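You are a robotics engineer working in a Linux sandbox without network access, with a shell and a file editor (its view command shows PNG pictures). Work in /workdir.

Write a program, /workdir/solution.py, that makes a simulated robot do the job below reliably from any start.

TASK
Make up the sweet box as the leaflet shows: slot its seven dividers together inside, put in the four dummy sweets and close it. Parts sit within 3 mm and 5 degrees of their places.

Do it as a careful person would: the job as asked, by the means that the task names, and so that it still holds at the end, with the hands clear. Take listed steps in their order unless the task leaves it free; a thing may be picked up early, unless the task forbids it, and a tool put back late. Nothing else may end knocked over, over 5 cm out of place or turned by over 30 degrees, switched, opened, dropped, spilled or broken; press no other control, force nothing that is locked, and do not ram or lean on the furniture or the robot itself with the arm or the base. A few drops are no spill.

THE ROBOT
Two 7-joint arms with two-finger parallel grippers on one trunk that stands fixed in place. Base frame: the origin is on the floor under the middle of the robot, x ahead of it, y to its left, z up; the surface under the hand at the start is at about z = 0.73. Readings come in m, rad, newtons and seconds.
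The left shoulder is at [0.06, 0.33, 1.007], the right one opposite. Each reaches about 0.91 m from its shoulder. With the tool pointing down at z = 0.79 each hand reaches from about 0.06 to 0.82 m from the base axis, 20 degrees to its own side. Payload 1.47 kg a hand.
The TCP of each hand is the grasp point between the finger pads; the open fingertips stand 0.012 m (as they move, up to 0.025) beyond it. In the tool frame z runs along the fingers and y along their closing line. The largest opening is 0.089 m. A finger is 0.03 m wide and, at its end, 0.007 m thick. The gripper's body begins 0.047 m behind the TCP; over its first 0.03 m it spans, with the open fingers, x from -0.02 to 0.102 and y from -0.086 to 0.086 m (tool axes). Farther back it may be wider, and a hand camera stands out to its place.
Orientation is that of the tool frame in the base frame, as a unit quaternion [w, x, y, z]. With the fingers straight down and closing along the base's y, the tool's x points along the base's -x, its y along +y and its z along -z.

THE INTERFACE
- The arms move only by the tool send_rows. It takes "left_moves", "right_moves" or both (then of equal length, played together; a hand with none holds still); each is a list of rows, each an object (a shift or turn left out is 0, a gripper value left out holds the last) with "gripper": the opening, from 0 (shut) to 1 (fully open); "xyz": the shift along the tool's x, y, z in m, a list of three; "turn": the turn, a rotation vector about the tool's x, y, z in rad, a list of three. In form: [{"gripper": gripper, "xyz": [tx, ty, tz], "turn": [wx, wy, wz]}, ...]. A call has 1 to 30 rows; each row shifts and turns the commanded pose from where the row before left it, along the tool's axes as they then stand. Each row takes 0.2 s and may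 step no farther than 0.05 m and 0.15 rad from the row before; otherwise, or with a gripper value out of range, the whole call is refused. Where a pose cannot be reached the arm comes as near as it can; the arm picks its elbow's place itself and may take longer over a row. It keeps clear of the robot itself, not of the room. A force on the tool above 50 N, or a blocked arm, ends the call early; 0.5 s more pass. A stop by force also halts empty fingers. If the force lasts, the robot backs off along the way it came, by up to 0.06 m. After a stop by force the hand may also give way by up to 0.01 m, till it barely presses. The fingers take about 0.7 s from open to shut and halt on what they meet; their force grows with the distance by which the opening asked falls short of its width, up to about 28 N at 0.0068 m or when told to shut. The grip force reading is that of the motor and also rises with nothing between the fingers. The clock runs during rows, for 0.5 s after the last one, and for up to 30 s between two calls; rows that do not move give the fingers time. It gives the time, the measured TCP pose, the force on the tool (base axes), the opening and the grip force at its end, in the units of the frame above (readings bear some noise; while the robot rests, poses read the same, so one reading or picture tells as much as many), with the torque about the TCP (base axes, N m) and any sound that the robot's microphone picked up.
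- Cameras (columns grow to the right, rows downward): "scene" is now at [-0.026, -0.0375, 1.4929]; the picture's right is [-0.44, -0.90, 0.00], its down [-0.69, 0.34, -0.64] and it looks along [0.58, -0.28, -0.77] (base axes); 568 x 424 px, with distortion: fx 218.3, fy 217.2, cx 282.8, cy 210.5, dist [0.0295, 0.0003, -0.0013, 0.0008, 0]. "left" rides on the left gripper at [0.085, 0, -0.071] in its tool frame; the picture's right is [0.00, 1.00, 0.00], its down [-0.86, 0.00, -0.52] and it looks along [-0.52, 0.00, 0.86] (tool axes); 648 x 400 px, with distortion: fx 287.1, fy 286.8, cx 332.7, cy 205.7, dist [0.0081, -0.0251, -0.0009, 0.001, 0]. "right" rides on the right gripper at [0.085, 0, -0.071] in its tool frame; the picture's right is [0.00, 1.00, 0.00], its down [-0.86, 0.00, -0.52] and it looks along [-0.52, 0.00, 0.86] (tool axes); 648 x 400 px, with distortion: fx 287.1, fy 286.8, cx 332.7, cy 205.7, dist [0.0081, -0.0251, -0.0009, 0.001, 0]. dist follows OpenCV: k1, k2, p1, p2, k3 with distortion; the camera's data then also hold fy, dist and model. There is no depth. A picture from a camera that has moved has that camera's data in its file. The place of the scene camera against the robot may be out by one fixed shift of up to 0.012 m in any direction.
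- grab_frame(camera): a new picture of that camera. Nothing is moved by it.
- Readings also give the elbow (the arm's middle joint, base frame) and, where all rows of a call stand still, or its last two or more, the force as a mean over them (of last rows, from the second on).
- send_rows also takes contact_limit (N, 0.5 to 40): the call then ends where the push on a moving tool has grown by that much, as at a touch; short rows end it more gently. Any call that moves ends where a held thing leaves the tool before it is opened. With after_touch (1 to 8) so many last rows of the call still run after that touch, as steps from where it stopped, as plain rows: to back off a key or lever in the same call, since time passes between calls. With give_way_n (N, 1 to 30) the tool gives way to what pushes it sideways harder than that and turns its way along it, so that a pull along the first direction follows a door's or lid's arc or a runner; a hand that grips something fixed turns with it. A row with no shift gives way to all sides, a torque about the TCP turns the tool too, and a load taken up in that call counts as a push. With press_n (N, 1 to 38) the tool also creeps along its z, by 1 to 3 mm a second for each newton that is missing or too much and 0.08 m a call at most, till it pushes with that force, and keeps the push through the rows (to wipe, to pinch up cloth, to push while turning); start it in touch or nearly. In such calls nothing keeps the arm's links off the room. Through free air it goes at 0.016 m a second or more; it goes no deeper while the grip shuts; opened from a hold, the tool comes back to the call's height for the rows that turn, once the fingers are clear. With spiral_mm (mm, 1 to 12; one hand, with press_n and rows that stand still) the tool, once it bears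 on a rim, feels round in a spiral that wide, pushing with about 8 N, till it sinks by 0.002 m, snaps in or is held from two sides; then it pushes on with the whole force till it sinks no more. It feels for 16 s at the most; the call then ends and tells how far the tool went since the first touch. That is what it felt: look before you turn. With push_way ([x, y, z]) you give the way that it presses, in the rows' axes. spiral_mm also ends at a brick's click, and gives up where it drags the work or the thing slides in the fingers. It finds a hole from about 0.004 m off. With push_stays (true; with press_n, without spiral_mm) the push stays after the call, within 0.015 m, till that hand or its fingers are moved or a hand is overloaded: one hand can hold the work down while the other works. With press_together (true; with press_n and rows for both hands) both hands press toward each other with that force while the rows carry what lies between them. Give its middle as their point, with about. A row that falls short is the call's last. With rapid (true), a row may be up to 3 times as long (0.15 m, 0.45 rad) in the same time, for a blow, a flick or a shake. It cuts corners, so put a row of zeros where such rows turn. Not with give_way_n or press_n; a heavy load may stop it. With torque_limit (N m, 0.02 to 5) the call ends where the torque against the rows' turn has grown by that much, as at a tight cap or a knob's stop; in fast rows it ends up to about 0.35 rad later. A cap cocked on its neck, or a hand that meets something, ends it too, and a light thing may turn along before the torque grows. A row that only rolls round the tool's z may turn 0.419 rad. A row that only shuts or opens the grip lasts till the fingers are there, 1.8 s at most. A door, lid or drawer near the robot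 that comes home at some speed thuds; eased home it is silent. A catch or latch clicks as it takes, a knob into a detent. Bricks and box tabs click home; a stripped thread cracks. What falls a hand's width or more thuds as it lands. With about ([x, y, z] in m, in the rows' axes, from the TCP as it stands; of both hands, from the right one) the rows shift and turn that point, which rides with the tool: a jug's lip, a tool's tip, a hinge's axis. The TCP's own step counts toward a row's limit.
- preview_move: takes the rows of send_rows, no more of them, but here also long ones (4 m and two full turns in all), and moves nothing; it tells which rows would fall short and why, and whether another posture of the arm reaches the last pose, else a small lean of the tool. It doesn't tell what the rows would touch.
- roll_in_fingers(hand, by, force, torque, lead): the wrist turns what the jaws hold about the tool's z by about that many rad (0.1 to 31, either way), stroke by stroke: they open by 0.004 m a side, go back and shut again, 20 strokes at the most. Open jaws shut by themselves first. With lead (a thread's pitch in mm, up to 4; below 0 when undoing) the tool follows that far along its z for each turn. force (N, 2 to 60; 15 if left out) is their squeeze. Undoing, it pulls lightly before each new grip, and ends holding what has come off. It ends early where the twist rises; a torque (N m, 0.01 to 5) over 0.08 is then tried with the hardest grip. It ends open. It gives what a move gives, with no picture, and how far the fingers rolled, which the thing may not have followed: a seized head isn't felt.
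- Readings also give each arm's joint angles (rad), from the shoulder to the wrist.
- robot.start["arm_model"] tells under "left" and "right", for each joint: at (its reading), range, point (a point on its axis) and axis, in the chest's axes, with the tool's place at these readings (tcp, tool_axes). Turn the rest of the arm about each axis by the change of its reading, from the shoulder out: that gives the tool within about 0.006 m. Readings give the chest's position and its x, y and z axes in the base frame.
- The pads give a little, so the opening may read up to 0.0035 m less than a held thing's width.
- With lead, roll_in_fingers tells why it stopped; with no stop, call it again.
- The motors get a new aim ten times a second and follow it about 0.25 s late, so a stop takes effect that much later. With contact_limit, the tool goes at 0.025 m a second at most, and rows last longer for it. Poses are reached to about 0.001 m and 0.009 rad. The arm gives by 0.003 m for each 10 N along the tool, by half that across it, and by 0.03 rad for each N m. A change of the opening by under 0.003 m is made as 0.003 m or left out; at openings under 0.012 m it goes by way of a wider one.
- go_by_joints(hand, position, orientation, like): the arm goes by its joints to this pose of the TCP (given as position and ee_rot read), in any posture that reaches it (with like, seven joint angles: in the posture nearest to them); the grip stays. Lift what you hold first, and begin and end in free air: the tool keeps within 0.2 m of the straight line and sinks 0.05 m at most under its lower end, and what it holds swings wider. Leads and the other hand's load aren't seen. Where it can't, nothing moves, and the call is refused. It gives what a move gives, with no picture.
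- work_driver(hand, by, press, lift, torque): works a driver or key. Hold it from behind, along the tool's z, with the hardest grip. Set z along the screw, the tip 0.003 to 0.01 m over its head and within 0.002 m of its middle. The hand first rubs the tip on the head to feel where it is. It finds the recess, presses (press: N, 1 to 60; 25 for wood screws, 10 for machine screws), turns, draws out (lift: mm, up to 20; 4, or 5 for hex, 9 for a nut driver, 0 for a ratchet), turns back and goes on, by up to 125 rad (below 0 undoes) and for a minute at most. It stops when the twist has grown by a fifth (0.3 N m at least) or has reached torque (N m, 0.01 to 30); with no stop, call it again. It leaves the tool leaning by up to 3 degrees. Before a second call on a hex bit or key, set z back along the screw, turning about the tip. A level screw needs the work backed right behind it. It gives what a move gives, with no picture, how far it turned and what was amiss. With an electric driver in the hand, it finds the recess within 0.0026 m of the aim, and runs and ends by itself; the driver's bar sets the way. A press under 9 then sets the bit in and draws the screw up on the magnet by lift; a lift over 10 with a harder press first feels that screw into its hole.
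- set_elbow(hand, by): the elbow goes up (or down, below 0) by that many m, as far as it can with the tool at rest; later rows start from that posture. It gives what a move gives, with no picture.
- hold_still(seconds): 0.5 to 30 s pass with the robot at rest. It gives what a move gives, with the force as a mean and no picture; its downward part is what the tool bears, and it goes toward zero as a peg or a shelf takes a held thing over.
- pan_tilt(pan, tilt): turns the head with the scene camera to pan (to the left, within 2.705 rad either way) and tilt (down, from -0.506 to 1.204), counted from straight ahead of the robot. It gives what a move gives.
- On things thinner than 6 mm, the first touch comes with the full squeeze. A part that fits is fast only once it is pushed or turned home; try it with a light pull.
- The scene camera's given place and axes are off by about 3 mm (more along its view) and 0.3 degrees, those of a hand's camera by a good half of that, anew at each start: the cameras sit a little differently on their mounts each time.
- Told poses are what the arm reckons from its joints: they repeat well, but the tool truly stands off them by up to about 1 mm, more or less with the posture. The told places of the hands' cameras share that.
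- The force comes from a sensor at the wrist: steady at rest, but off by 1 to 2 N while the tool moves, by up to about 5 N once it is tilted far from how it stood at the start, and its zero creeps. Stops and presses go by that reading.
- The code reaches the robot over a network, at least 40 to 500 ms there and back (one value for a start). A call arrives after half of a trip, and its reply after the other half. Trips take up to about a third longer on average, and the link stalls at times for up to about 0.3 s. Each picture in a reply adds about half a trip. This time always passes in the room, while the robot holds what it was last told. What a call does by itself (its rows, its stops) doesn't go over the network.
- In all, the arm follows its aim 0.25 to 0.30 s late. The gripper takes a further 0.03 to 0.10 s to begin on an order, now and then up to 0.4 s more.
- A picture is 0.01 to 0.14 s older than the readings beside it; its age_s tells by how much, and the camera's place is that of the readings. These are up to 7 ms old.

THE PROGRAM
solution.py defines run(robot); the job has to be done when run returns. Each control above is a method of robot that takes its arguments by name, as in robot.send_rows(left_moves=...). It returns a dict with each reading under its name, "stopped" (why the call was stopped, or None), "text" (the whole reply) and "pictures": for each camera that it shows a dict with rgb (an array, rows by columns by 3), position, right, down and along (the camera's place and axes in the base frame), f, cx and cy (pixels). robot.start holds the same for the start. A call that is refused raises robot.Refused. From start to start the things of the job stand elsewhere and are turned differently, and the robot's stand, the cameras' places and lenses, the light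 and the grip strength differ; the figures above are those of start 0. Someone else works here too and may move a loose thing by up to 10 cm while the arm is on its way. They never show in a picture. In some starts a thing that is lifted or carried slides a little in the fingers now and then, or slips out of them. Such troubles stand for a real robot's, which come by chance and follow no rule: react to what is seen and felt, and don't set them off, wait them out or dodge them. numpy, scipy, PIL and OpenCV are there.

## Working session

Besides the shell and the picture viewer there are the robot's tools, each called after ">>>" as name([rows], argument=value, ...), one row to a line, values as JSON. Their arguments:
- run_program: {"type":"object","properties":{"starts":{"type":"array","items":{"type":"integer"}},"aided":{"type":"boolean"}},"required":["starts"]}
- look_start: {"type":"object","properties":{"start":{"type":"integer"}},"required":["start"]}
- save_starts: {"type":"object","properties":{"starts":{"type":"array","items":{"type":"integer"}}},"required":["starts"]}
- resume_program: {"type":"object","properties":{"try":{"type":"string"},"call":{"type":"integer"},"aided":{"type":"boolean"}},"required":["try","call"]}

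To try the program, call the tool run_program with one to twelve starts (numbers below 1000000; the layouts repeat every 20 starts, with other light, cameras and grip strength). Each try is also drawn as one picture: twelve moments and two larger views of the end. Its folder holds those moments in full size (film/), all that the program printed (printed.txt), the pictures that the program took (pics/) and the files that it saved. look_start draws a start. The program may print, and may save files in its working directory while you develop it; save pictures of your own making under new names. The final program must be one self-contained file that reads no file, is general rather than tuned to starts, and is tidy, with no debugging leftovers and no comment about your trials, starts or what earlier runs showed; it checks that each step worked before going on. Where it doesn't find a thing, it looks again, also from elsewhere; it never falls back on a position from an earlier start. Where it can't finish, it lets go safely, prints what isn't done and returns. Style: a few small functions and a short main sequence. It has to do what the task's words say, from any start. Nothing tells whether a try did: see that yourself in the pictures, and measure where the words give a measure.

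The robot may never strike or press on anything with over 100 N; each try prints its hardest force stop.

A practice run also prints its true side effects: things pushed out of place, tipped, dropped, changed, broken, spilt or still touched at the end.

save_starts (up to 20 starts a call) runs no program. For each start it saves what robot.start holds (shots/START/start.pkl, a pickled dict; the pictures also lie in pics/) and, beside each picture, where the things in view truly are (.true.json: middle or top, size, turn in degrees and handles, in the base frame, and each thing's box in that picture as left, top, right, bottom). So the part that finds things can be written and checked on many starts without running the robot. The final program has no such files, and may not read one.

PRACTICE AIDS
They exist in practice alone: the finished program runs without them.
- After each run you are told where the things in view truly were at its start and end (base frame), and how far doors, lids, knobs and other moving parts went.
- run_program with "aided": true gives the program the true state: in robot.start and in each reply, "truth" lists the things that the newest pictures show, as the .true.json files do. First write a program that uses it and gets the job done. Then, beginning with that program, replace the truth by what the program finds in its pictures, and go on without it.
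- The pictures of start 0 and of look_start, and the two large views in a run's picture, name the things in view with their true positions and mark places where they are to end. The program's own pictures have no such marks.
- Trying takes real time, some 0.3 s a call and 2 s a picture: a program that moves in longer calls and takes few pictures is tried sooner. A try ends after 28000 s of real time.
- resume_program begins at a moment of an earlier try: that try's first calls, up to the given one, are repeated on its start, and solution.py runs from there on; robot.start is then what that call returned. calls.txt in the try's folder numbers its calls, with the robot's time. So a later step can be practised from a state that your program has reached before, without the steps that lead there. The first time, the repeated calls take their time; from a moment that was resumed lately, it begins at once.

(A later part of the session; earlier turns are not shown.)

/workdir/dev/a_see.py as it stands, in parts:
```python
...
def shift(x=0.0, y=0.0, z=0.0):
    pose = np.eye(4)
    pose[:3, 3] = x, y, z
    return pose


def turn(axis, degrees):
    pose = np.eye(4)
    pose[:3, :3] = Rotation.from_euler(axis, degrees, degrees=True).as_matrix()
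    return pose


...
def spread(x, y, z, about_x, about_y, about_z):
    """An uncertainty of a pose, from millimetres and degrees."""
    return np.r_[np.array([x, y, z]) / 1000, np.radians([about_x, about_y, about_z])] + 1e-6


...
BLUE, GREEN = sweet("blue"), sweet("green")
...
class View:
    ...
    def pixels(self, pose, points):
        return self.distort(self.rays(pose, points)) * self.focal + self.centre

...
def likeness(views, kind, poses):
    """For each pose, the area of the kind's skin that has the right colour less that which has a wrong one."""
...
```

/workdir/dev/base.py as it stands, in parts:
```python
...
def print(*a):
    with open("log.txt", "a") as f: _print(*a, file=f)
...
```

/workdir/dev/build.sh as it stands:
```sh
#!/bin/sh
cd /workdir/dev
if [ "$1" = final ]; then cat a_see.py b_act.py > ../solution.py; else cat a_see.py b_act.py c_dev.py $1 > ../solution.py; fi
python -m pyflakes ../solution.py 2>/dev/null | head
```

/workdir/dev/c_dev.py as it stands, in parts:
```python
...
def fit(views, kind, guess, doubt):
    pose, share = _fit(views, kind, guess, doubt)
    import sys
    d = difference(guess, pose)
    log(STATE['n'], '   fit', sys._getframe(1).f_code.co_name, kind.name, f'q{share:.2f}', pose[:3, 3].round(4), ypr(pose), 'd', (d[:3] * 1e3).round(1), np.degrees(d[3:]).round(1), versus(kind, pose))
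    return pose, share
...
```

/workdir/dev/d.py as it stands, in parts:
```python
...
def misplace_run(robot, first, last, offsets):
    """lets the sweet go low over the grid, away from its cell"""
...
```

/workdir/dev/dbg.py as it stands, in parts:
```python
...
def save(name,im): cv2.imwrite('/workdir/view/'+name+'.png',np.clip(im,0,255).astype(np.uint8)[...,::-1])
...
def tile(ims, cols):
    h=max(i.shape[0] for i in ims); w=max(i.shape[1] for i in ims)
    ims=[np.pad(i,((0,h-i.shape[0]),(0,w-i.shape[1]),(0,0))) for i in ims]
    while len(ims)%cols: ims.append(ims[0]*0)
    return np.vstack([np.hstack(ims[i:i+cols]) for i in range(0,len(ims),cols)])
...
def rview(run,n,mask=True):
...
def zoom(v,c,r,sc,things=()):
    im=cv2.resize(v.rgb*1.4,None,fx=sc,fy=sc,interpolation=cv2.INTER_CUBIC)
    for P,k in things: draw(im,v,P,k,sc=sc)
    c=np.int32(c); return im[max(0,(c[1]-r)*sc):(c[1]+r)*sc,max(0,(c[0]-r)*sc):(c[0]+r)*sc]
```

```bash
cd /workdir/dev; sed -n 331,700p b_act.py
```

```text
        """The easiest pose of the tool that has the thing held in its place."""
        return min((self.box @ at @ turn("z", spin) @ inv(hold) for spin in (0, 180)), key=hand.strain)

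    def choose(self, kind, at):
        """The thing of this kind, the hand and the grip that are easiest and keep clearest of all else."""
        options = []
        for thing in (thing for thing in self.stock if thing.kind is kind):
            walls, corners = walls_of(self.known(), thing), carry(thing.pose, kind.corners)
            covered = depth_in(np.r_[corners + 0.004 * Z, corners + 0.03 * Z], walls_of(self.stock, thing)).max(initial=0) > 0
            on_box = self.is_on_box(kind, thing.pose)
            for pose in (thing.pose @ turn("z", spin) for spin in kind.spins):
                for grip, hand in product(kind.grips + (pinches(kind, pose) if kind in DIVIDERS else []), self.hands):
                    tool = pose @ grip.tool
                    if tool[2, 2] < -0.7 and hand.strain(tool) < 8:
                        placer, final = (hand, grip) if grip.final else (self.other(hand), kind.grips[0])
                        cost = (grip.cost + hand.strain(tool) + crowding(tool, grip.opening, walls) + 8 * covered
                                + min(placer.strain(self.seat(placer, at, inv(final.tool))), 6 + 20 * grip.final)
                                + 0.3 * hand.parked - 4 * (abs(pose[2, 2]) < 0.99) - 30 * on_box
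                                + self.rng.random() * self.mishaps / 2)
                        options.append((cost, thing, pose, hand, grip))
        if not options:
            raise Mishap(f"no {kind.name} is within reach")
        return min(options, key=lambda option: option[0])[1:]

    def pick_up(self, thing, pose, hand, grip):
        self.stock.remove(thing)
        hand.open(grip.opening)
        self.travel(hand, pose @ grip.tool @ shift(z=-0.045))
        doubt = 6 if thing.kind is LID else 2
        view = hand.look()
        view.box = self.box
        pose, share = fit([view], thing.kind, pose, spread(doubt, doubt, 1.5, 1, 1, doubt / 2))
        if share < 0.5:
            raise Mishap(f"the {thing.kind.name} is not where it was")
        pose = self.settled(thing.kind, pose)
        hand.move(pose @ grip.tool @ shift(z=-0.03))
        hand.feel(pose @ grip.tool, 4)
        if not hand.is_at(pose @ grip.tool):
            raise Mishap("something is in the fingers' way")
        hand.take(grip, pose)
        from_box = grip.final and thing.kind is not LID and self.is_on_box(thing.kind, pose)
        hand.source = self.seat(hand, ASIDE, hand.hold) if from_box else hand.pose
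        hand.move(shift(z=max(SAFE_Z - hand.pose[2, 3], 0.03)) @ hand.pose)

    def measure_hold(self, hand, kind):
        """Looks where the thing sits in the fingers; gives the picture with the thing hidden."""
        view = hand.look()
        play = kind.play if hand.grip.final else (3, 2, 3, 6, 3, 2)
        pose, share = fit([view], kind, hand.pose @ hand.hold, spread(*play))
        if not hand.holds() or share < 0.3:
            raise Mishap(f"the {kind.name} is not in the fingers")
        hand.hold = inv(hand.pose) @ pose
        view.hide(pose, kind.corners)
        return view

    def meetings(self, giver, kind, at):
        """Each way for the other hand to take the thing by a final grip: cost, grip, spin and the giver's pose.

        Fingers that hold a flat divider by its edges keep their closing line level.
        """
        taker = self.other(giver)
        parts = finger_blocks(giver.width) + GRIPPER_BODY
        giver_skin = np.concatenate([skin(part, 400)[0] for part in parts])
        by_edges = abs(giver.hold[1, 2]) > 0.99
        for spin, grip in product(kind.spins, (grip for grip in kind.grips if grip.final)):
            between = giver.hold @ turn("z", spin) @ grip.tool
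            cost = (grip.cost + crowding(between, grip.opening, giver_skin)
                    + taker.strain(self.seat(taker, at, inv(grip.tool))))
            across = (Z - between[:3, 2]) / norm(Z - between[:3, 2])
            pair = frame(giver.hold[:3, 3], np.cross(X, across) / norm(np.cross(X, across)), across)
            for roll, tilt, yaw in product(range(0, 360, 45), (90, 135), (-20, 0, 20)):
                giving = MEETING @ turn("z", yaw) @ turn("x", tilt * giver.sign) @ turn("z", roll) @ inv(pair)
                strain = giver.strain(giving) + taker.strain(giving @ between)
                yield cost + strain + 8 * by_edges * abs(giving[2, 1]), grip, spin, giving

    def hand_over(self, giver, kind, at):
        """Passes the thing to the other hand, which takes it by its top."""
        taker = self.other(giver)
        self.measure_hold(giver, kind)
        _, grip, spin, giving = min(self.meetings(giver, kind, at), key=lambda option: option[0])
        self.travel(giver, giving)
        giver.settle(giving)
        self.measure_hold(giver, kind)
        pose = giver.pose @ giver.hold @ turn("z", spin)
        taker.source = self.seat(taker, ASIDE, inv(grip.tool))
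        taker.open(grip.opening)
        taker.travel(pose @ grip.tool @ shift(z=-0.12))
        taker.settle(pose @ grip.tool @ shift(z=-0.025))
        if taker.feel(pose @ grip.tool, 5):
            raise Mishap("the hands do not meet")
        taker.settle(pose @ grip.tool)
        taker.take(grip, pose)
        giver.open(giver.grip.opening)
        giver.move(giver.pose @ shift(z=-0.12))
        giver.park()
        return taker

    def insert(self, hand, kind, at):
        """Lowers the thing into its place, a little to one side or the other if it catches, and lets go."""
        self.travel(hand, HOVER @ self.seat(hand, at, hand.hold))
        for x, y in ((0, 0), (0, 0), (1, 0), (-1, 0), (0, 1), (0, -1), (2, 0), (-2, 0)):
            view = self.measure_hold(hand, kind)
            if kind is not LID:
                self.need_box(view)
            goal = self.seat(hand, at @ shift(x / 1000, y / 1000), hand.hold)
            hand.move(HOVER @ goal)
            hand.settle(shift(z=0.022 if kind is LID else 0.027 if kind is SHORT else 0.033) @ goal)
            hand.feel(shift(z=-0.003) @ goal, 6 if kind is LID else 4)
            seated = hand.pose[2, 3] - goal[2, 3] < 0.0015 + max(0.006, self.box[2, 3] + GRID_TOP - self.tips_z(hand, goal))
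            if seated:
                hand.open(hand.width + 0.012)
            hand.move(HOVER @ goal)
            if seated:
                return
        raise Mishap(f"the {kind.name} does not go into its place")

    @staticmethod
    def tips_z(hand, tool):
        return carry(tool, np.concatenate(finger_blocks(hand.width)))[:, 2].min()

    def touch_grid(self, hand, at, width):
        """Sets the fingertips down over a part's place; tells whether they come to rest at the top of the grid."""
        tips = grip((0, 0, 1000 * (GRID_TOP - at[2, 3])), X, -Z, 1000 * width, 0)
        goal = self.seat(hand, at, inv(tips.tool))
        hand.open(width)
        if norm((hand.pose - goal)[:2, 3]) > 0.04 or difference(hand.pose, goal)[5] ** 2 > 0.25:
            self.travel(hand, HOVER @ goal)
        hand.move(shift(z=0.016) @ goal)
        hand.feel(shift(z=-0.004) @ goal, 5)
        return -0.0035 < hand.pose[2, 3] - goal[2, 3] < 0.002

    def press_home(self, hand, at):
        """Pushes a divider down with the shut fingertips."""
        level = self.touch_grid(hand, at, 0)
        hand.move(HOVER @ hand.pose)
        if not level:
            raise Mishap("the divider does not go down")

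    def centre(self, hand, at):
        """Shuts the fingertips loosely round the top of a sweet, which slides it to the middle of its cell."""
        self.touch_grid(hand, at, 0.032)
        hand.open(0.0255)
        hand.open(0.032)
        hand.move(HOVER @ hand.pose)

    def misfit(self, hand, kind, at):
        """Looks how far the thing is from its place, in that place's axes; a long way if it does not show there."""
        view = self.look_into_box(hand, kind, at)
        if kind is not LID:
            self.need_box(view)
        for other, its_place in self.done * (kind in DIVIDERS):
            view.hide(self.box @ its_place, other.corners, 0)
        pose, share = fit([view], kind, self.box @ at, spread(2, 2, 1, 2, 2, 2))
        return difference(self.box @ at, pose) if share > 0.4 else np.ones(6)

    def finish(self, hand, kind, at):
        """Sets a part that is in its place quite right, and checks it."""
        if kind in DIVIDERS:
            self.press_home(hand, at)
        error = self.misfit(hand, kind, at)
        for _ in range(2):
            if kind in SWEETS and 0.0015 < abs(error[:2]).max() < 0.005:
                self.centre(hand, at @ turn("z", 90 * (abs(error[0]) > abs(error[1]))))
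                error = self.misfit(hand, kind, at)
        if not is_small(error, 0.003):
            raise Mishap(f"the {kind.name} does not sit in its place")

    def look_into_box(self, hand, kind, at):
        self.travel(hand, shift(z=0.06) @ self.seat(hand, at, inv(kind.grips[0].tool)))
        hand.open(OPEN)
        return hand.look()

    def fetch_and_insert(self, kind, at):
        thing, pose, hand, grip = self.choose(kind, at)
        if kind is LID and not self.is_on_box(kind, pose):
            self.need_box(self.look_into_box(hand, kind, at))
        self.pick_up(thing, pose, hand, grip)
        if not grip.final:
            hand = self.hand_over(hand, kind, at)
        self.insert(hand, kind, at)
        return hand

    def put_in(self, kind, at):
        """One step of the leaflet. A part that a mishap has left near enough to its place is not fetched again."""
        hand = min(self.hands, key=lambda hand: hand.strain(self.seat(hand, at, inv(kind.grips[0].tool))))
        if self.mishaps % 2 == 0 or not is_small(self.misfit(hand, kind, at), 0.005):
            if self.mishaps or not self.has(kind):
                self.take_stock(kind)
            hand = self.fetch_and_insert(kind, at)
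        self.finish(hand, kind, at)
        self.done.append((kind, at))
        self.stock = [thing for thing in self.stock if thing.kind is not kind
                      or norm((thing.pose - self.box @ at)[:3, 3]) > 0.012]

    # ---- trouble

    def free_hands(self):
        """Takes the empty hands away, and puts what a hand still holds back where it was taken."""
        for hand in sorted(self.hands, key=Hand.holds):
            if hand.holds():
                hand.travel(shift(z=0.04) @ hand.source)
                hand.settle(shift(z=0.015) @ hand.source)
                hand.feel(hand.source, 4)
            if not hand.parked:
                self.trouble = hand.pose[:2, 3]
                hand.open(min(hand.width + 0.012, OPEN))
                hand.move(hand.pose @ shift(z=-0.05))
                hand.park()

    def persist(self, step, *arguments):
        """Does a step and tells whether it worked. After a mishap it frees the hands, looks and begins anew."""
        for self.mishaps in range(TRIES):
            try:
                if self.mishaps:
                    self.free_hands()
                    self.overview()
                step(*arguments)
                return True
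            except (Mishap, self.robot.Refused) as mishap:
                reason = mishap
        print(f"Given up: {reason}")
        return False


def run(robot):
    job = Job(robot)
    if job.persist(job.get_ready):
        for kind, at in STEPS:
            if not job.persist(job.put_in, kind, at):
                break
    job.persist(job.free_hands)
    for kind, _ in STEPS[len(job.done):]:
        print(f"Not in its place: a {kind.name}")
```

```bash
cd /workdir/dev; cat c_dev.py; echo ------; cat d_drop.py; echo -----; cat d1.py; echo ----; cat summ.py; echo ----; cat ed.py; echo; ls /workdir; ls /workdir/tries 2>/dev/null | tail
```

```text
# ======================= development harness (not part of the final program)
import json, pickle, traceback, time
np.set_printoptions(suppress=True, linewidth=200, precision=4)
def log(*a):
    with open("log.txt", "a") as f: print(*a, file=f)
STATE = dict(n=0, truth=[], pic=0)
class Spy:
    def __init__(s, robot):
        s._r = robot; s.start = robot.start; s.Refused = robot.Refused
        s._f = open('trace.jsonl', 'w'); s._log('start', {}, robot.start); s._read = dict(robot.start)
    def _log(s, name, kw, r):
        d = {k: v for k, v in r.items() if k not in ('pictures', 'arm_model', 'text')}
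        s._f.write(json.dumps(dict(n=STATE['n'], call=name, kw=kw, r=d), default=lambda o: np.asarray(o).tolist()) + '\n'); s._f.flush()
    def __getattr__(s, name):
        f = getattr(s._r, name)
        def g(**kw):
            STATE['n'] += 1
            try: r = f(**kw)
            except s.Refused as e:
                log(STATE['n'], 'REFUSED', name, str(e)[:200]); raise
            s._log(name, kw, r)
            for k, v in r.items():
                if 'reach' in k or 'sound' in k or 'clear' in k or 'heard' in k: log(STATE['n'], '  !', k, str(v)[:200])
            if r.get('stopped') and 'as was asked' not in r['stopped']: log(STATE['n'], '  ! STOP', r['stopped'][:200])
            if name == 'grab_frame':
                STATE['truth'] = r.get('truth') or []
                pickle.dump(dict(pic=r['pictures'][kw['camera']], truth=STATE['truth'], read={k: v for k, v in s._read.items() if k not in ('pictures', 'truth', 'arm_model')}), open(f"p{STATE['n']:04d}.pkl", 'wb'))
            else: s._read.update(r)
            r.pop('truth', None)
            return r
        return g
def ypr(P): return Rotation.from_matrix(P[:3, :3]).as_euler('ZYX', degrees=True).round(1)
def versus(kind, pose):
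    key = {'box': 'sweet box', 'lid': 'window lid'}.get(kind.name, kind.name.replace(' sweet', ' dummy sweet'))
    c = [t for t in STATE['truth'] if t['name'] == key]
    if not c: return ''
    p = carry(pose, np.array([[0, 0, {'box': -0.017, 'lid': -0.0025}.get(kind.name, 0)]]))[0]
    t = min(c, key=lambda t: norm(np.array(t['centre']) - p))
    return f"err {((p - t['centre']) * 1e3).round(1)} T yaw {t['yaw']} tilt {t['tilt']}"
_fit = fit
def fit(views, kind, guess, doubt):
    pose, share = _fit(views, kind, guess, doubt)
    import sys
    d = difference(guess, pose)
    log(STATE['n'], '   fit', sys._getframe(1).f_code.co_name, kind.name, f'q{share:.2f}', pose[:3, 3].round(4), ypr(pose), 'd', (d[:3] * 1e3).round(1), np.degrees(d[3:]).round(1), versus(kind, pose))
    return pose, share
def wrap(cls, name, after=None):
    f = getattr(cls, name)
    def g(self, *a):
        if after is None: log(STATE['n'], name, *[x.name if isinstance(x, Kind) else x.side for x in a if isinstance(x, (Kind, Hand))])
        try: r = f(self, *a)
        except Mishap as e:
            if not getattr(e, 'logged', 0):
                e.logged = 1; log(STATE['n'], 'MISHAP in', name, str(e)[:150]); print(STATE['n'], 'mishap', name, str(e)[:70])
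            raise
        if after: log(STATE['n'], ' ', name, after(self, a, r))
        return r
    setattr(cls, name, g)
for _n in ('overview', 'get_ready', 'take_stock', 'look_over', 'pick_up', 'hand_over', 'insert', 'press_home', 'centre', 'put_in', 'free_hands'): wrap(Job, _n)
wrap(Job, 'choose', lambda s, a, r: (r[2].side, r[1][:3, 3].round(3), ypr(r[1]), 'grip', (a[0].grips.index(r[3]) if r[3] in a[0].grips else 'pinch %s %.4f' % (r[3].tool[:3, 3].round(3), r[3].span)), 'crowd %.1f' % crowding(r[1] @ r[3].tool, r[3].opening, walls_of(s.known(), r[0])), 'twist %.0f strain %.2f' % (r[2].twist(r[1] @ r[3].tool), r[2].strain(r[1] @ r[3].tool))))
wrap(Hand, 'feel', lambda s, a, r: f"{r} left {(difference(s.pose, a[0])[:3] * 1e3).round(1)} z {s.pose[2, 3]:.4f} F {s.readings[s.side + '_ft_force']} M {s.readings[s.side + '_torque']}")
wrap(Hand, 'take', lambda s, a, r: f"{s.width} {s.readings[s.side + '_grip_force']} F {s.readings[s.side + '_ft_force']}")
wrap(Hand, 'jump', lambda s, a, r: f"{s.side} {s.pose[:3, 3].round(3)}")
_run = run
def run(robot):
    t0 = time.process_time()
    try: _run(Spy(robot))
    except Exception:
        log(traceback.format_exc()); raise
    log('END calls', STATE['n'], 'cpu', time.process_time() - t0)
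------


# ---- drop tests: the grip opens in mid travel
def drop_run(robot, first, last, drops, seed, u_range=(0, 1)):
    robot = Spy(robot); job = Job(robot); rng = np.random.default_rng(seed)
    for h in job.hands:
        h.open(max(h.width, 0.02)); h.move(shift(z=max(0.9 - h.pose[2, 3], 0.001)) @ h.pose)
    job.persist(job.get_ready); job.done = STEPS[:first]
    robot.grab_frame(camera='scene')
    for t in STATE['truth']:
        if t['name'] == 'divider board': job.rails = [Thing(RAIL, shift(t['centre'][0] - .035, t['centre'][1], .772) @ turn('z', 90) @ at) for at in RAILS]
    real = Job.insert; st = dict(left=0)
    def insert(self, hand, kind, at):
        if st['left'] < 1 or hand.source[2, 2] > -0.7 or abs(hand.pose[2, 3] - SAFE_Z) > 0.01: return real(self, hand, kind, at)
        st['left'] -= 1
        u = rng.uniform(*u_range); plan = []
        goal = HOVER @ self.seat(hand, at, hand.hold)
        start, end = (shift(z=max(SAFE_Z - pose[2, 3], 0)) @ pose for pose in (hand.pose, goal))
        a, b = (shift(x=min(hand.free_x - pose[0, 3], 0)) @ pose for pose in (start, end))
        middle = hand.upright((a + b)[:3, 3] / 2, (hand.twist(a) + hand.twist(b)) / 2)
        rows = hand.rows([start, a, middle, b]) + [dict(xyz=[0, 0, 0])] * 3
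        k = int(u * (len(rows) - 1)); rows[k] = dict(rows[k], gripper=min((hand.width + 0.014) / OPEN, 1))
        try: hand.send(rows[:k + 2])
        except Mishap: pass
        hand.grip = None; hand.send([dict(xyz=[0, 0, 0])] * 3)
        robot.grab_frame(camera='scene'); T = list(STATE['truth']); robot.grab_frame(camera=hand.side); T += STATE['truth']
        name = {'lid': 'window lid'}.get(kind.name, kind.name.replace(' sweet', ' dummy sweet'))
        c = {tuple(t['centre']): t for t in T if t['name'] == name and all(norm(np.array(t['centre']) - k.pose[:3, 3]) > 0.005 for k in self.known())}
        log(STATE['n'], 'DROP', f'u{u:.2f}', [(((np.array(t['centre']) - self.box[:3, 3] * [1, 1, 0]) * 1e3).round().astype(int).tolist(), t['yaw'], t['tilt']) for t in c.values()])
        raise Mishap('dropped')
    Job.insert = insert
    for kind, at in STEPS[first:last]:
        st.update(left=drops)
        if not job.persist(job.put_in, kind, at): log('GAVE UP'); break
    job.persist(job.free_hands); log('END', STATE['n'])


def misplace_run(robot, first, last, offsets):
    """lets the sweet go low over the grid, away from its cell"""
    robot = Spy(robot); job = Job(robot)
    for h in job.hands:
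        h.open(max(h.width, 0.02)); h.move(shift(z=max(0.9 - h.pose[2, 3], 0.001)) @ h.pose)
    job.persist(job.get_ready); job.done = STEPS[:first]
    real = Job.insert; st = dict(off=None)
    def insert(self, hand, kind, at):
        if st['off'] is None: return real(self, hand, kind, at)
        off, st['off'] = st['off'], None
        goal = self.seat(hand, place(*off) @ at if kind is LID else place(*off[:2], -16.25 + off[2], 90), hand.hold)
        self.travel(hand, HOVER @ goal); hand.move(shift(z=0.01) @ goal); hand.feel(goal, 4); hand.open(hand.width + 0.014)
        hand.move(HOVER @ goal); hand.open(OPEN); robot.grab_frame(camera=hand.side)
        name = {'lid': 'window lid'}.get(kind.name, kind.name.replace(' sweet', ' dummy sweet'))
        log(STATE['n'], 'DROP', off, [((carry(inv(self.box), np.array([t['centre']]))[0] * 1e3).round().astype(int).tolist(), t['yaw'], t['tilt']) for t in STATE['truth'] if t['name'] == name])
        raise Mishap('dropped')
    Job.insert = insert
    for (kind, at), off in zip(STEPS[first:last], offsets):
        st.update(off=off)
        if not job.persist(job.put_in, kind, at): log('GAVE UP'); break
    job.persist(job.free_hands); log('END', STATE['n'])
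-----
TRIES = 5
def run(robot): misplace_run(robot, 7, 11, [(14, 3, 25), (51, -17, 25), (60, -43, 27), (9, 22, 27)])
----
import sys,glob,re
for pat in sys.argv[1:]:
  for r in sorted(glob.glob(f'/workdir/runs/{pat}*')):
    L=open(r+'/log.txt').read().splitlines(); out=[]; cur=None; tries=''; sec=''
    for l in L:
        w=l.split()
        if len(w)>2 and w[1] in('put_in','insert','press_home','pick_up','hand_over','free_hands','centre'): sec=w[1]
        if len(w)>2 and w[1]=='put_in': out.append(' | '+w[2][0].upper()+':')
        if len(w)>2 and w[1]=='choose': out.append(w[2][2].upper())
        if len(w)>2 and w[1]=='hand_over': out.append('H')
        if len(w)>2 and w[1]=='centre': out.append(' C')
        if len(w)>2 and w[1]=='feel' and sec in('insert','press_home'): out.append((' ' if sec=='insert' else ' p')+'%.0f'%(float(re.search(r'left \[(.*?)\]',l)[1].split()[2])-(3 if sec=='insert' else 4)))
        m=re.search(r'fit misfit (blue|green|lid).* d \[(.*?)\]',l)
        if m: out.append('('+','.join(m[2].split()[:2])+')')
        if 'MISHAP' in l: out.append(f' <{w[0]} '+' '.join(w[3:])[:60]+'>')
        if ' ! ' in l or 'REFUSED' in l: out.append(' {'+l[:70]+'}')
        if len(w)>1 and w[1]=='DROP': out.append('\n    '+l)
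        if 'GAVE' in l: out.append(' GAVE UP')
        if 'Error' in l: out.append(l)
    print(r.split('/')[-1],''.join(out),L[-1][:30] if L[-1].startswith('END') else '')
----
import sys
class F:
    def __init__(s,p): s.p=p; s.s=open(p).read()
    def rep(s,a,b):
        assert s.s.count(a)==1,(s.s.count(a),a); s.s=s.s.replace(a,b); s.save()
    def between(s,a,b,new):
        assert s.s.count(a)==1,(s.s.count(a),a); i=s.s.index(a); j=s.s.index(b,i+1); s.s=s.s[:i]+new+s.s[j:]; s.save()
    def save(s): open(s.p,'w').write(s.s)
A,B,C=F('a_see.py'),F('b_act.py'),F('c_dev.py')

dev
pics
runs
shots
solution.py
start0
view
```

```bash
cd /workdir/dev; cat > d1.py <<'EOF'
TRIES = 6
def run(robot): misplace_run(robot, 7, 11, [(9, 22, 27), (30, -14, 22), (-28, -21, 24), (36, 13, 22)])
EOF
cat d_drop.py d1.py > d.py; ./build.sh d.py; ls ../runs | tail -8
```

```text
032_start26
032_start38
032_start7
033_start26
034_start26
035_start26
036_start26
037_start26
```

>>> resume_program(try="032_start26", call=248, aided=true)

```text
start 26: the program ran to its end; ended at 682 s after 210 calls; force stops 0; side effects: none; picture: runs/038_start26/film.png
truly, at the start (base frame, m): long divider middle [0.428, 0.13, 0.751], turned -90.0 degrees; long divider middle [0.536, 0.13, 0.751], turned -90.0 degrees; long divider middle [0.608, 0.13, 0.751], turned -90.0 degrees; short divider middle [0.392, 0.13, 0.751], turned -90.0 degrees; short divider middle [0.464, 0.13, 0.751], turned -90.0 degrees; short divider middle [0.5, 0.13, 0.751], turned -90.0 degrees; short divider middle [0.572, 0.13, 0.751], turned -90.0 degrees; green dummy sweet middle [0.6, -0.015, 0.753], turned 90.0 degrees; blue dummy sweet middle [0.625, -0.251, 0.753], turned -118.0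 degrees; green dummy sweet middle [0.6, -0.135, 0.753], turned 90.0 degrees; blue dummy sweet middle [0.631, -0.092, 0.753], turned 164.0 degrees; window lid middle [0.43, -0.361, 0.758], turned 21.0 degrees; sweet box middle [0.465, -0.105, 0.755], turned -90.0 degrees; divider board middle [0.5, -0.105, 0.739], turned -90.0 degrees; sweet box leaflet middle [0.762, -0.037, 0.863], turned -91.0 degrees
truly, at the end (base frame, m): long divider middle [0.428, -0.104, 0.754], turned -90.0 degrees; long divider middle [0.463, -0.104, 0.754], turned -90.0 degrees; long divider middle [0.497, -0.103, 0.754], turned -90.0 degrees; short divider middle [0.462, -0.052, 0.754], turned -180.0 degrees; short divider middle [0.462, -0.154, 0.754], turned -180.0 degrees; short divider middle [0.462, -0.087, 0.754], turned -180.0 degrees; short divider middle [0.462, -0.121, 0.754], turned -180.0 degrees; green dummy sweet middle [0.599, -0.015, 0.753], turned 90.0 degrees; blue dummy sweet middle [0.625, -0.251, 0.753], turned -117.0 degrees; green dummy sweet middle [0.6, -0.135, 0.753], turned 90.0 degrees; blue dummy sweet middle [0.445, -0.104, 0.755], turned -178.0 degrees; window lid middle [0.43, -0.361, 0.758], turned 21.0 degrees; sweet box middle [0.462, -0.104, 0.755], turned -90.0 degrees
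50 mishap put_in dropped
83 mishap take stopped in row 1 (right hand): the held thing left the tool; the comma
107 mishap pick_up the blue sweet is not where it was
138 mishap pick_up the blue sweet is not where it was
174 mishap pick_up the blue sweet is not where it was
205 mishap pick_up the blue sweet is not where it was
Given up: the blue sweet is not where it was
```

```bash
cd /workdir/dev; python summ.py 038; grep -v "survey" ../runs/038_start26/log.txt | sed -n 20,110p | cut -c1-200
```

```text
038_start26  | B:R
    50 DROP (9, 22, 27) [([-148, -160, -19], -117.0, 0), ([0, 17, -4], -173.0, 49)] <50 put_in dropped> | B:(5.2,1.3)R {83   ! STOP stopped in row 1 (right hand): the held thing left the too} <83 take stopped in row 1 (right hand): the held thing left the > | B:R <107 pick_up the blue sweet is not where it was> | B:(5.3,3.8)R <138 pick_up the blue sweet is not where it was> | B:R <174 pick_up the blue sweet is not where it was> | B:(5.2,3.9)R <205 pick_up the blue sweet is not where it was> GAVE UP END 210
39   feel False left [-0.2 -0.3  0.3] z 0.7838 F [0.2, -0.3, 0.2] M [0.05, 0.03, 0.02]
41   take 0.0243 21.2 F [0.3, -0.1, 0.1]
46   feel False left [-0.8 -0.5 -0. ] z 0.8143 F [0.2, -0.2, 0.0] M [0.03, 0.02, 0.01]
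50 DROP (9, 22, 27) [([-148, -160, -19], -117.0, 0), ([0, 17, -4], -173.0, 49)]
50 MISHAP in put_in dropped
50 free_hands
54   jump right [ 0.33 -0.45  1.  ]
54 overview
55    fit sight box q1.00 [ 0.4641 -0.1069  0.7725] [-89.4  -0.    0.1] d [7.7 0.9 0.5] [ 0.1 -0.  -4.6] err [ 0.1 -2.9  0.5] T yaw -90.0 tilt 0
55    fit sight leaflet q0.61 [ 0.6657 -0.0397  0.7299] [-0.9  0.   0. ] d [17.5 -0.8 -0.1] [ 0.   0.  -3.7] 
55 put_in blue sweet
59    fit measure_box box q0.98 [ 0.465  -0.1027  0.7727] [90.4  0.  -0.1] d [ 0.8 -0.7  0.5] [-0.1  0.   0.1] err [1.  1.3 0.7] T yaw -90.0 tilt 0
59    fit misfit blue sweet q0.34 [ 0.443  -0.1382  0.7562] [-179.5   -1.5   -0.5] d [ 5.2  1.3 -0.3] [-0.5 -1.5  0.1] err [ -4.  -34.2 -11.8] T yaw -173.0 tilt 49
59 take_stock blue sweet
59 look_over
62   jump left [0.33 0.45 1.  ]
74    fit measure_box box q1.00 [ 0.4638 -0.1032  0.7733] [90.2 -0.  -0.1] d [-0.5  1.2  0.5] [-0.1 -0.  -0.2] err [-0.2  0.8  1.3] T yaw -90.0 tilt 0
74   choose ('right', array([ 0.449, -0.103,  0.765]), array([ 79.1, -61.6,   6.7]), 'grip', 3, 'crowd 9.6', 'twist 107 strain 0.13')
74 pick_up right
79    fit pick_up blue sweet q0.70 [ 0.4469 -0.1045  0.7664] [ 79.4 -60.4   6.6] d [0.2 1.7 1.6] [0.1 1.2 0. ] err [-0.1 -0.5 -1.6] T yaw -173.0 tilt 49
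81   feel False left [-0.1  0.3  0.1] z 0.7919 F [-0.1, -0.7, 1.8] M [0.04, 0.02, 0.03]
83   ! STOP stopped in row 1 (right hand): the held thing left the tool; the commanded pose is now the measured one
83 MISHAP in take stopped in row 1 (right hand): the held thing left the tool; the commanded pose is now the measured one
83 free_hands
88   jump right [ 0.33 -0.45  1.  ]
88 overview
89    fit sight box q0.97 [ 0.4623 -0.1065  0.7725] [-89.6  -0.    0.1] d [9.5 1.5 0.5] [ 0.1 -0.  -5. ] err [ 0.4 -2.5  0.5] T yaw -90.0 tilt 0
89    fit sight leaflet q0.59 [ 0.6657 -0.0397  0.7299] [-0.9  0.   0. ] d [17.2 -1.  -0.1] [ 0.   0.  -3.7] 
89 put_in blue sweet
89 take_stock blue sweet
89 look_over
102    fit measure_box box q1.00 [ 0.4625 -0.1031  0.773 ] [90.   0.  -0.1] d [ 0.   1.3 -0.3] [-0.1  0.  -0.2] err [0.5 0.9 1. ] T yaw -90.0 tilt 0
102    fit look_over green sweet q1.00 [ 0.6005 -0.1346  0.7522] [110.8   0.1  -0.2] d [-0.2 -0.7 -0.5] [-0.2  0.1  0.1] err [ 0.5  0.4 -0.8] T yaw 90.0 tilt 0
102   choose ('right', array([ 0.446, -0.102,  0.757]), array([11.6, 82. , 92.6]), 'grip', 10, 'crowd 12.9', 'twist 115 strain 0.11')
102 pick_up right
107    fit pick_up blue sweet q0.44 [ 0.4447 -0.1031  0.7568] [12.4 82.  93.7] d [ 0.1 -1.6  0.6] [ 0.2  0.1 -0. ] err [-0.3  0.9  1.8] T yaw -178.0 tilt 84
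107 MISHAP in pick_up the blue sweet is not where it was
107 free_hands
112   jump right [ 0.33 -0.45  1.  ]
112 overview
113    fit sight box q0.98 [ 0.4624 -0.1064  0.7725] [-89.6  -0.    0.1] d [9.5 1.4 0.5] [ 0.1 -0.  -4.9] err [ 0.4 -2.4  0.5] T yaw -90.0 tilt 0
113    fit sight leaflet q0.56 [ 0.6658 -0.0396  0.7299] [-1.  0.  0.] d [17.3 -0.8 -0.1] [ 0.   0.  -4.1] 
113 put_in blue sweet
117    fit measure_box box q0.96 [ 0.4632 -0.1025  0.7728] [90.1  0.  -0.1] d [ 0.6 -0.7 -0.2] [-0.1  0.   0.1] err [1.2 1.5 0.8] T yaw -90.0 tilt 0
117    fit misfit blue sweet q0.34 [ 0.4409 -0.1404  0.7565] [-179.8   -2.1   -0.6] d [ 5.3  3.8 -0. ] [-0.6 -2.1  0.1] err [ -4.1 -36.4   1.5] T yaw -178.0 tilt 84
117 take_stock blue sweet
117 look_over
121   jump left [0.33 0.45 1.  ]
133    fit measure_box box q1.00 [ 0.4623 -0.1031  0.7731] [89.9  0.  -0. ] d [-0.6  0.9  0.3] [-0.   0.  -0.1] err [0.4 0.9 1.1] T yaw -90.0 tilt 0
133   choose ('right', array([ 0.445, -0.106,  0.754]), array([ 61.9, -70. ,  37. ]), 'grip', 3, 'crowd 12.5', 'twist 92 strain 0.22')
133 pick_up right
138    fit pick_up blue sweet q0.43 [ 0.4465 -0.1022  0.7545] [ 60.9 -70.3  38.1] d [ 1.7 -1.5 -2.8] [ 0.  -0.5 -0.1] err [ 1.5  1.8 -0.5] T yaw -178.0 tilt 84
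138 MISHAP in pick_up the blue sweet is not where it was
138 free_hands
143   jump right [ 0.33 -0.45  1.  ]
143 overview
144    fit sight box q0.98 [ 0.4623 -0.1065  0.7725] [-89.6  -0.    0.1] d [9.8 1.3 0.5] [ 0.1 -0.  -5.1] err [ 0.4 -2.5  0.5] T yaw -90.0 tilt 0
144    fit sight leaflet q0.56 [ 0.6659 -0.0396  0.7298] [-0.9  0.   0. ] d [10.9 -3.2 -0.2] [ 0.   0.  -5.5] 
144 put_in blue sweet
144 take_stock blue sweet
144 look_over
157    fit measure_box box q1.00 [ 0.4624 -0.1033  0.7729] [90.  -0.  -0.1] d [-0.2 -0.1 -0.2] [-0.1 -0.   0. ] err [0.5 0.7 0.9] T yaw -90.0 tilt 0
157    fit look_over green sweet q0.97 [ 0.6001 -0.1343  0.7524] [110.4  -0.1  -0.1] d [ 0.4  0.3 -0.4] [-0.1 -0.1 -0.4] err [ 0.1  0.7 -0.6] T yaw 90.0 tilt 0
157 look_over
169    fit measure_box box q1.00 [ 0.4624 -0.1032  0.773 ] [90.  0. -0.] d [0.1 0.  0.1] [-0.  0.  0.] err [0.4 0.8 1. ] T yaw -90.0 tilt 0
169    fit look_over green sweet q1.00 [ 0.6    -0.1348  0.7523] [110.    0.2   0.2] d [-0.4  0.3 -0.4] [ 0.2  0.2 -0.4] err [-0.   0.2 -0.7] T yaw 90.0 tilt 0
169   choose ('right', array([ 0.445, -0.103,  0.76 ]), array([ 169.4,   65.4, -104.7]), 'grip', 10, 'crowd 12.8', 'twist 110 strain 0.11')
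169 pick_up right
174    fit pick_up blue sweet q0.47 [ 0.4463 -0.101   0.7593] [ 170.2   65.4 -104.1] d [ 0.4  1.7 -1.8] [-0.  -0.3 -0. ] err [1.3 3.  4.3] T yaw -178.0 tilt 84
174 MISHAP in pick_up the blue sweet is not where it was
174 free_hands
179   jump right [ 0.33 -0.45  1.  ]
179 overview
180    fit sight box q1.00 [ 0.4623 -0.1066  0.7725] [-90.1  -0.    0.1] d [17.6  1.3  0.5] [ 0.1 -0.   4.1] err [ 0.3 -2.6  0.5] T yaw -90.0 tilt 0
180    fit sight leaflet q0.58 [ 0.6657 -0.0396  0.7299] [-1.  0.  0.] d [18.2  0.1 -0.1] [ 0.   0.  -3.8] 
180 put_in blue sweet
184    fit measure_box box q0.98 [ 0.4628 -0.1026  0.7728] [90.2  0.  -0.1] d [ 0.7 -0.4 -0.2] [-0.1  0.   0.2] err [0.9 1.4 0.8] T yaw -90.0 tilt 0
184    fit misfit blue sweet q0.38 [ 0.4407 -0.1405  0.7565] [-179.7   -1.9   -0.7] d [ 5.2  3.9 -0.1] [-0.7 -1.9  0.1] err [ -4.3 -36.5   1.5] T yaw -178.0 tilt 84
184 take_stock blue sweet
184 look_over
188   jump left [0.331 0.45  1.   ]
200    fit measure_box box q1.00 [ 0.4625 -0.1031  0.7731] [90. -0. -0.] d [-0.5  0.4  0.3] [-0.  -0.  -0.2] err [0.5 0.9 1.1] T yaw -90.0 tilt 0
200    fit look_over green sweet q0.99 [ 0.6001 -0.1345  0.7523] [110.4   0.4   0.1] d [ 0.2 -0.2 -0.4] [0.1 0.4 0.5] err [ 0.1  0.5 -0.7] T yaw 90.0 tilt 0
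200    fit look_over green sweet q0.98 [ 0.5996 -0.0142  0.7529] [146.4   0.1   0.1] d [-0.1 -0.1  0.2] [ 0.1  0.1 -0.1] err [ 0.6  0.8 -0.1] T yaw 90.0 tilt 0
200   choose ('right', array([ 0.445, -0.104,  0.754]), array([ 123.3,   87.1, -151.3]), 'grip', 10, 'crowd 12.9', 'twist 116 strain 0.11')
200 pick_up right
205    fit pick_up blue sweet q0.48 [ 0.4454 -0.1049  0.7544] [ 125.2   87.2 -149.4] d [-0.5  0.1  0.8] [-0.  -0.1 -0. ] err [ 0.4 -0.9 -0.6] T yaw -178.0 tilt 84
205 MISHAP in pick_up the blue sweet is not where it was
GAVE UP
205 free_hands
210   jump right [ 0.33 -0.45  1.  ]
```

View /workdir/runs/038_start26/film.png

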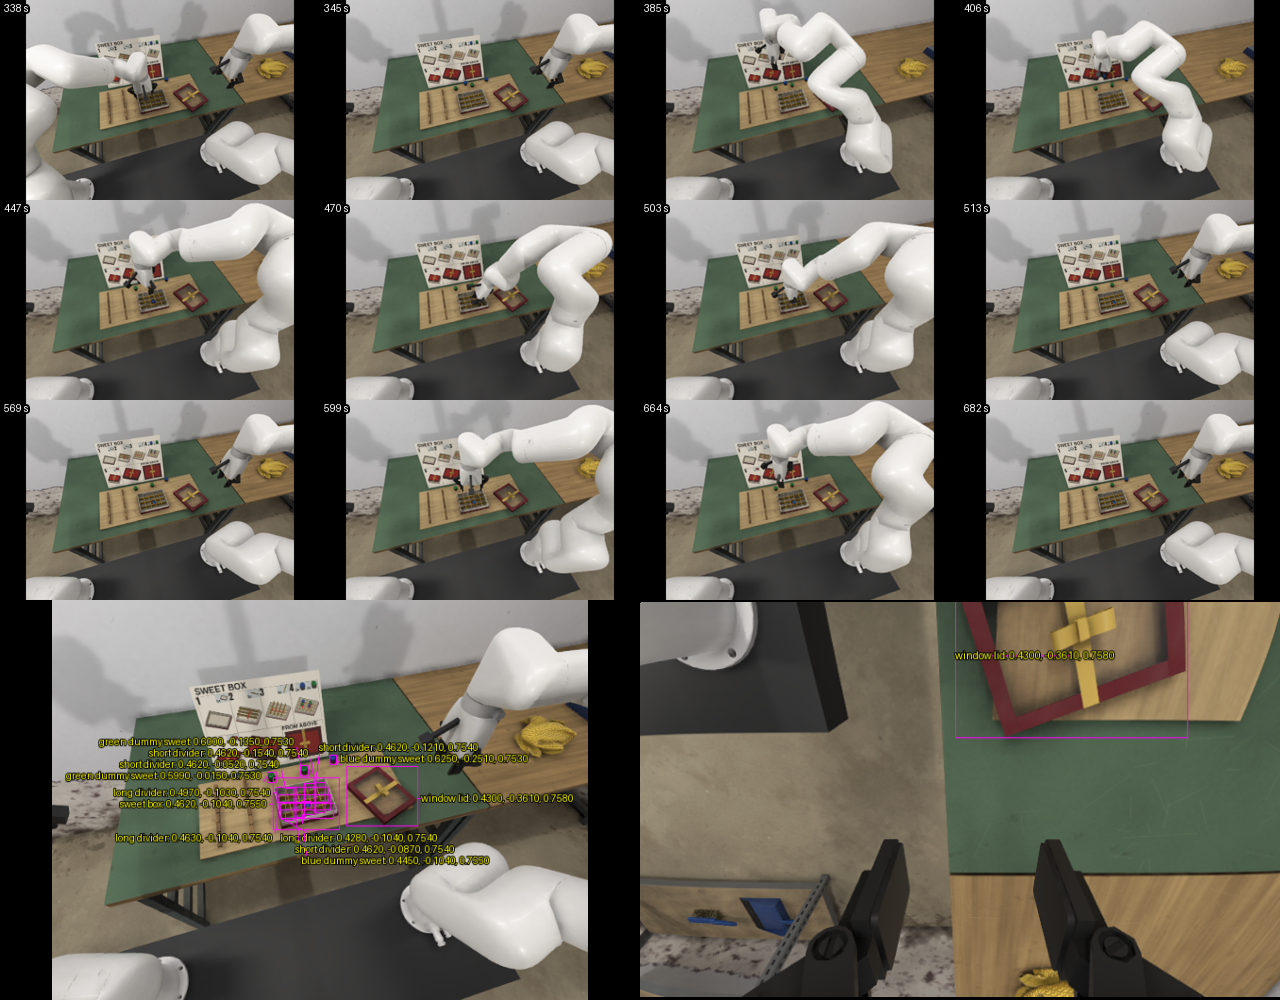

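```bash
cd /workdir/dev; cat ../runs/0[2-3][0-9]_*/log.txt | grep -E "fit (misfit|check|verify|finish|put_in|inspect)" | awk '{k=$4; for(i=4;i<8;i++) if($i ~ /^q[01]/) print k, $i}' | sort | uniq -c | awk '{printf "%s %s x%s; ", $2,$3,$1} END {print ""}'; cat ../runs/032_start7/log.txt | awk '$2=="fit"{print $3}' | sort | uniq -c; cat dbg.py
```

```text
blue q0.34 x2; blue q0.38 x1; blue q0.66 x2; blue q0.67 x4; blue q0.68 x3; blue q0.69 x1; green q0.60 x1; green q0.66 x1; green q0.69 x1; green q0.70 x3; green q0.72 x2; green q0.74 x1; green q0.83 x1; lid q0.93 x1; lid q0.96 x3; long q0.89 x1; long q0.90 x1; long q0.91 x1; long q0.92 x7; long q0.93 x7; long q0.94 x3; long q0.96 x1; long q0.98 x1; long q1.00 x3; short q0.75 x1; short q0.78 x1; short q0.83 x1; short q0.85 x1; short q0.86 x1; short q0.87 x1; short q0.88 x1; short q0.89 x1; short q0.91 x2; short q0.93 x2; short q0.94 x1; short q0.95 x6; short q0.96 x13; short q0.97 x2; short q0.98 x1; 
      2 calibrate
     12 check_place
      2 look_over
     28 measure_box
     14 measure_hold
     12 pick_up
      3 sight
     11 survey
import pickle, numpy as np, cv2, json, time
np.set_printoptions(suppress=True, linewidth=170, precision=4)
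def loadp(f): return pickle.load(open(f,'rb'))
def save(name,im): cv2.imwrite('/workdir/view/'+name+'.png',np.clip(im,0,255).astype(np.uint8)[...,::-1])
def truth0(s): return json.load(open(f'/workdir/shots/{s%20}/pics/000_scene.true.json'))['things']
def draw(im, view, pose, kind, col=(0,255,255), sc=1):
    for _, c in kind.outlines:
        _, px, _ = view.outline(pose, c)
        for p in px:
            if abs(p).max()<5000: cv2.circle(im, tuple(((p+.5)*sc-.5).round().astype(int)), 0 if sc==1 else 1, col, -1)
def tile(ims, cols):
    h=max(i.shape[0] for i in ims); w=max(i.shape[1] for i in ims)
    ims=[np.pad(i,((0,h-i.shape[0]),(0,w-i.shape[1]),(0,0))) for i in ims]
    while len(ims)%cols: ims.append(ims[0]*0)
    return np.vstack([np.hstack(ims[i:i+cols]) for i in range(0,len(ims),cols)])
PAL={'gold':(255,220,0),'maroon':(200,0,60),'white':(255,255,255),'wood':(120,90,60),'table':(0,70,40),'blue':(0,80,255),'green':(0,255,0),'brown':(255,120,255)}
def classes(v):
    im=sum(v.maps[k][...,None]*np.array(c) for k,c in PAL.items())
    return np.clip(im,0,255)*(0.4+0.6*v.seen[...,None])+(1-v.seen[...,None])*[0,40,60]
from a_see import *
def side_of(d): return min(('left','right'),key=lambda h: norm(np.array(d['read'][h+'_position'])-d['pic']['position']))
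def mkview(d, C=np.eye(4), mask=True):
    v=View(d['pic'],C)
    if mask:
        for b in finger_blocks(d['read'][side_of(d)+'_gripper_width']): v.hide(v.told@inv(CAMERA),b)
    return v
def calib(d):
    v=View(d['pic']); p,q=fit([v],FINGERS,v.told,spread(2,2,3,.2,.2,.2)); return inv(p)@v.told,q
def ypr(P): return Rotation.from_matrix(P[:3,:3]).as_euler('ZYX',degrees=True).round(1)
def near(T,name,p):
    c=[t for t in T if name in t['name']]; return min(c,key=lambda t:norm(np.array(t['centre'])[:2]-p[:2]))
import glob
def runpics(run):
    r=glob.glob(f'/workdir/runs/{run}*')[0]; return r,sorted(int(f[-8:-4]) for f in glob.glob(r+'/p[0-9]*.pkl'))
_cal={}
def rview(run,n,mask=True):
    r,ns=runpics(run); d=loadp(f'{r}/p{n:04d}.pkl')
    if d['pic']['rgb'].shape[1]<600: return View(d['pic']),d
    h=side_of(d)
    if (r,h) not in _cal:
        for k in ns:
            e=loadp(f'{r}/p{k:04d}.pkl')
            if e['pic']['rgb'].shape[1]>600 and side_of(e)==h: _cal[r,h]=calib(e)[0],View(e['pic']).gains; break
    v=View(d['pic'],*_cal[r,h]); v.tool=v.told@inv(CAMERA)
    if mask:
        for b in finger_blocks(d['read'][h+'_gripper_width']): v.hide(v.tool,b)
    return v,d
def zoom(v,c,r,sc,things=()):
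    im=cv2.resize(v.rgb*1.4,None,fx=sc,fy=sc,interpolation=cv2.INTER_CUBIC)
    for P,k in things: draw(im,v,P,k,sc=sc)
    c=np.int32(c); return im[max(0,(c[1]-r)*sc):(c[1]+r)*sc,max(0,(c[0]-r)*sc):(c[0]+r)*sc]
```

```bash
cd /workdir/dev; cat ../runs/0*/log.txt | grep -E "fit (misfit|check_place) (blue|green)" | awk '{print $6}' | sort | uniq -c | awk '{printf "%s x%s; ", $2,$1} END {print ""}'; cat ../runs/0*/log.txt | grep -E "fit (misfit|check_place) (long|short)" | awk '{print $6}' | sort | uniq -c | awk '{printf "%s x%s; ", $2,$1} END {print ""}'
cat > t24.py <<'EOF'
from dbg import *
import re
ims=[]
for run,n in (('038_start26',59),('038_start26',117)):
    v,d=rview(run,n); 
    T=d['truth']; b=[t for t in T if t['name']=='sweet box'][0]
    box=shift(*b['centre'][:2],.772)@turn('z',90); v.box=box
    P=box@shift(-.034,.017,-.01625)@turn('z',90)
    p,q=fit([v],BLUE,P,spread(2,2,1,2,2,2)); print(q, likeness([v],BLUE,np.array([P,p]))/sum(norm(n,axis=1).sum() for _,_,n in BLUE.patches))
    ims.append(zoom(v,v.pixels(P,np.zeros((1,3)))[0],90,3,[(p,BLUE)]))
save('a',tile(ims,2))
EOF
python t24.py
```

```text
q0.34 x2; q0.38 x1; q0.47 x1; q0.58 x1; q0.59 x1; q0.60 x1; q0.61 x1; q0.62 x1; q0.63 x1; q0.66 x5; q0.67 x8; q0.68 x6; q0.69 x6; q0.70 x6; q0.71 x1; q0.72 x2; q0.74 x2; q0.76 x1; q0.77 x1; q0.83 x1; 
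q0.70 x1; q0.72 x1; q0.75 x1; q0.76 x1; q0.77 x1; q0.78 x1; q0.83 x1; q0.85 x4; q0.86 x4; q0.87 x4; q0.88 x3; q0.89 x2; q0.90 x13; q0.91 x4; q0.92 x9; q0.93 x14; q0.94 x8; q0.95 x6; q0.96 x17; q0.97 x5; q0.98 x2; q0.99 x2; q1.00 x4; 
0.35555555555555557 [-0.176  -0.1814]
0.3333333333333333 [-0.1757 -0.1817]
```

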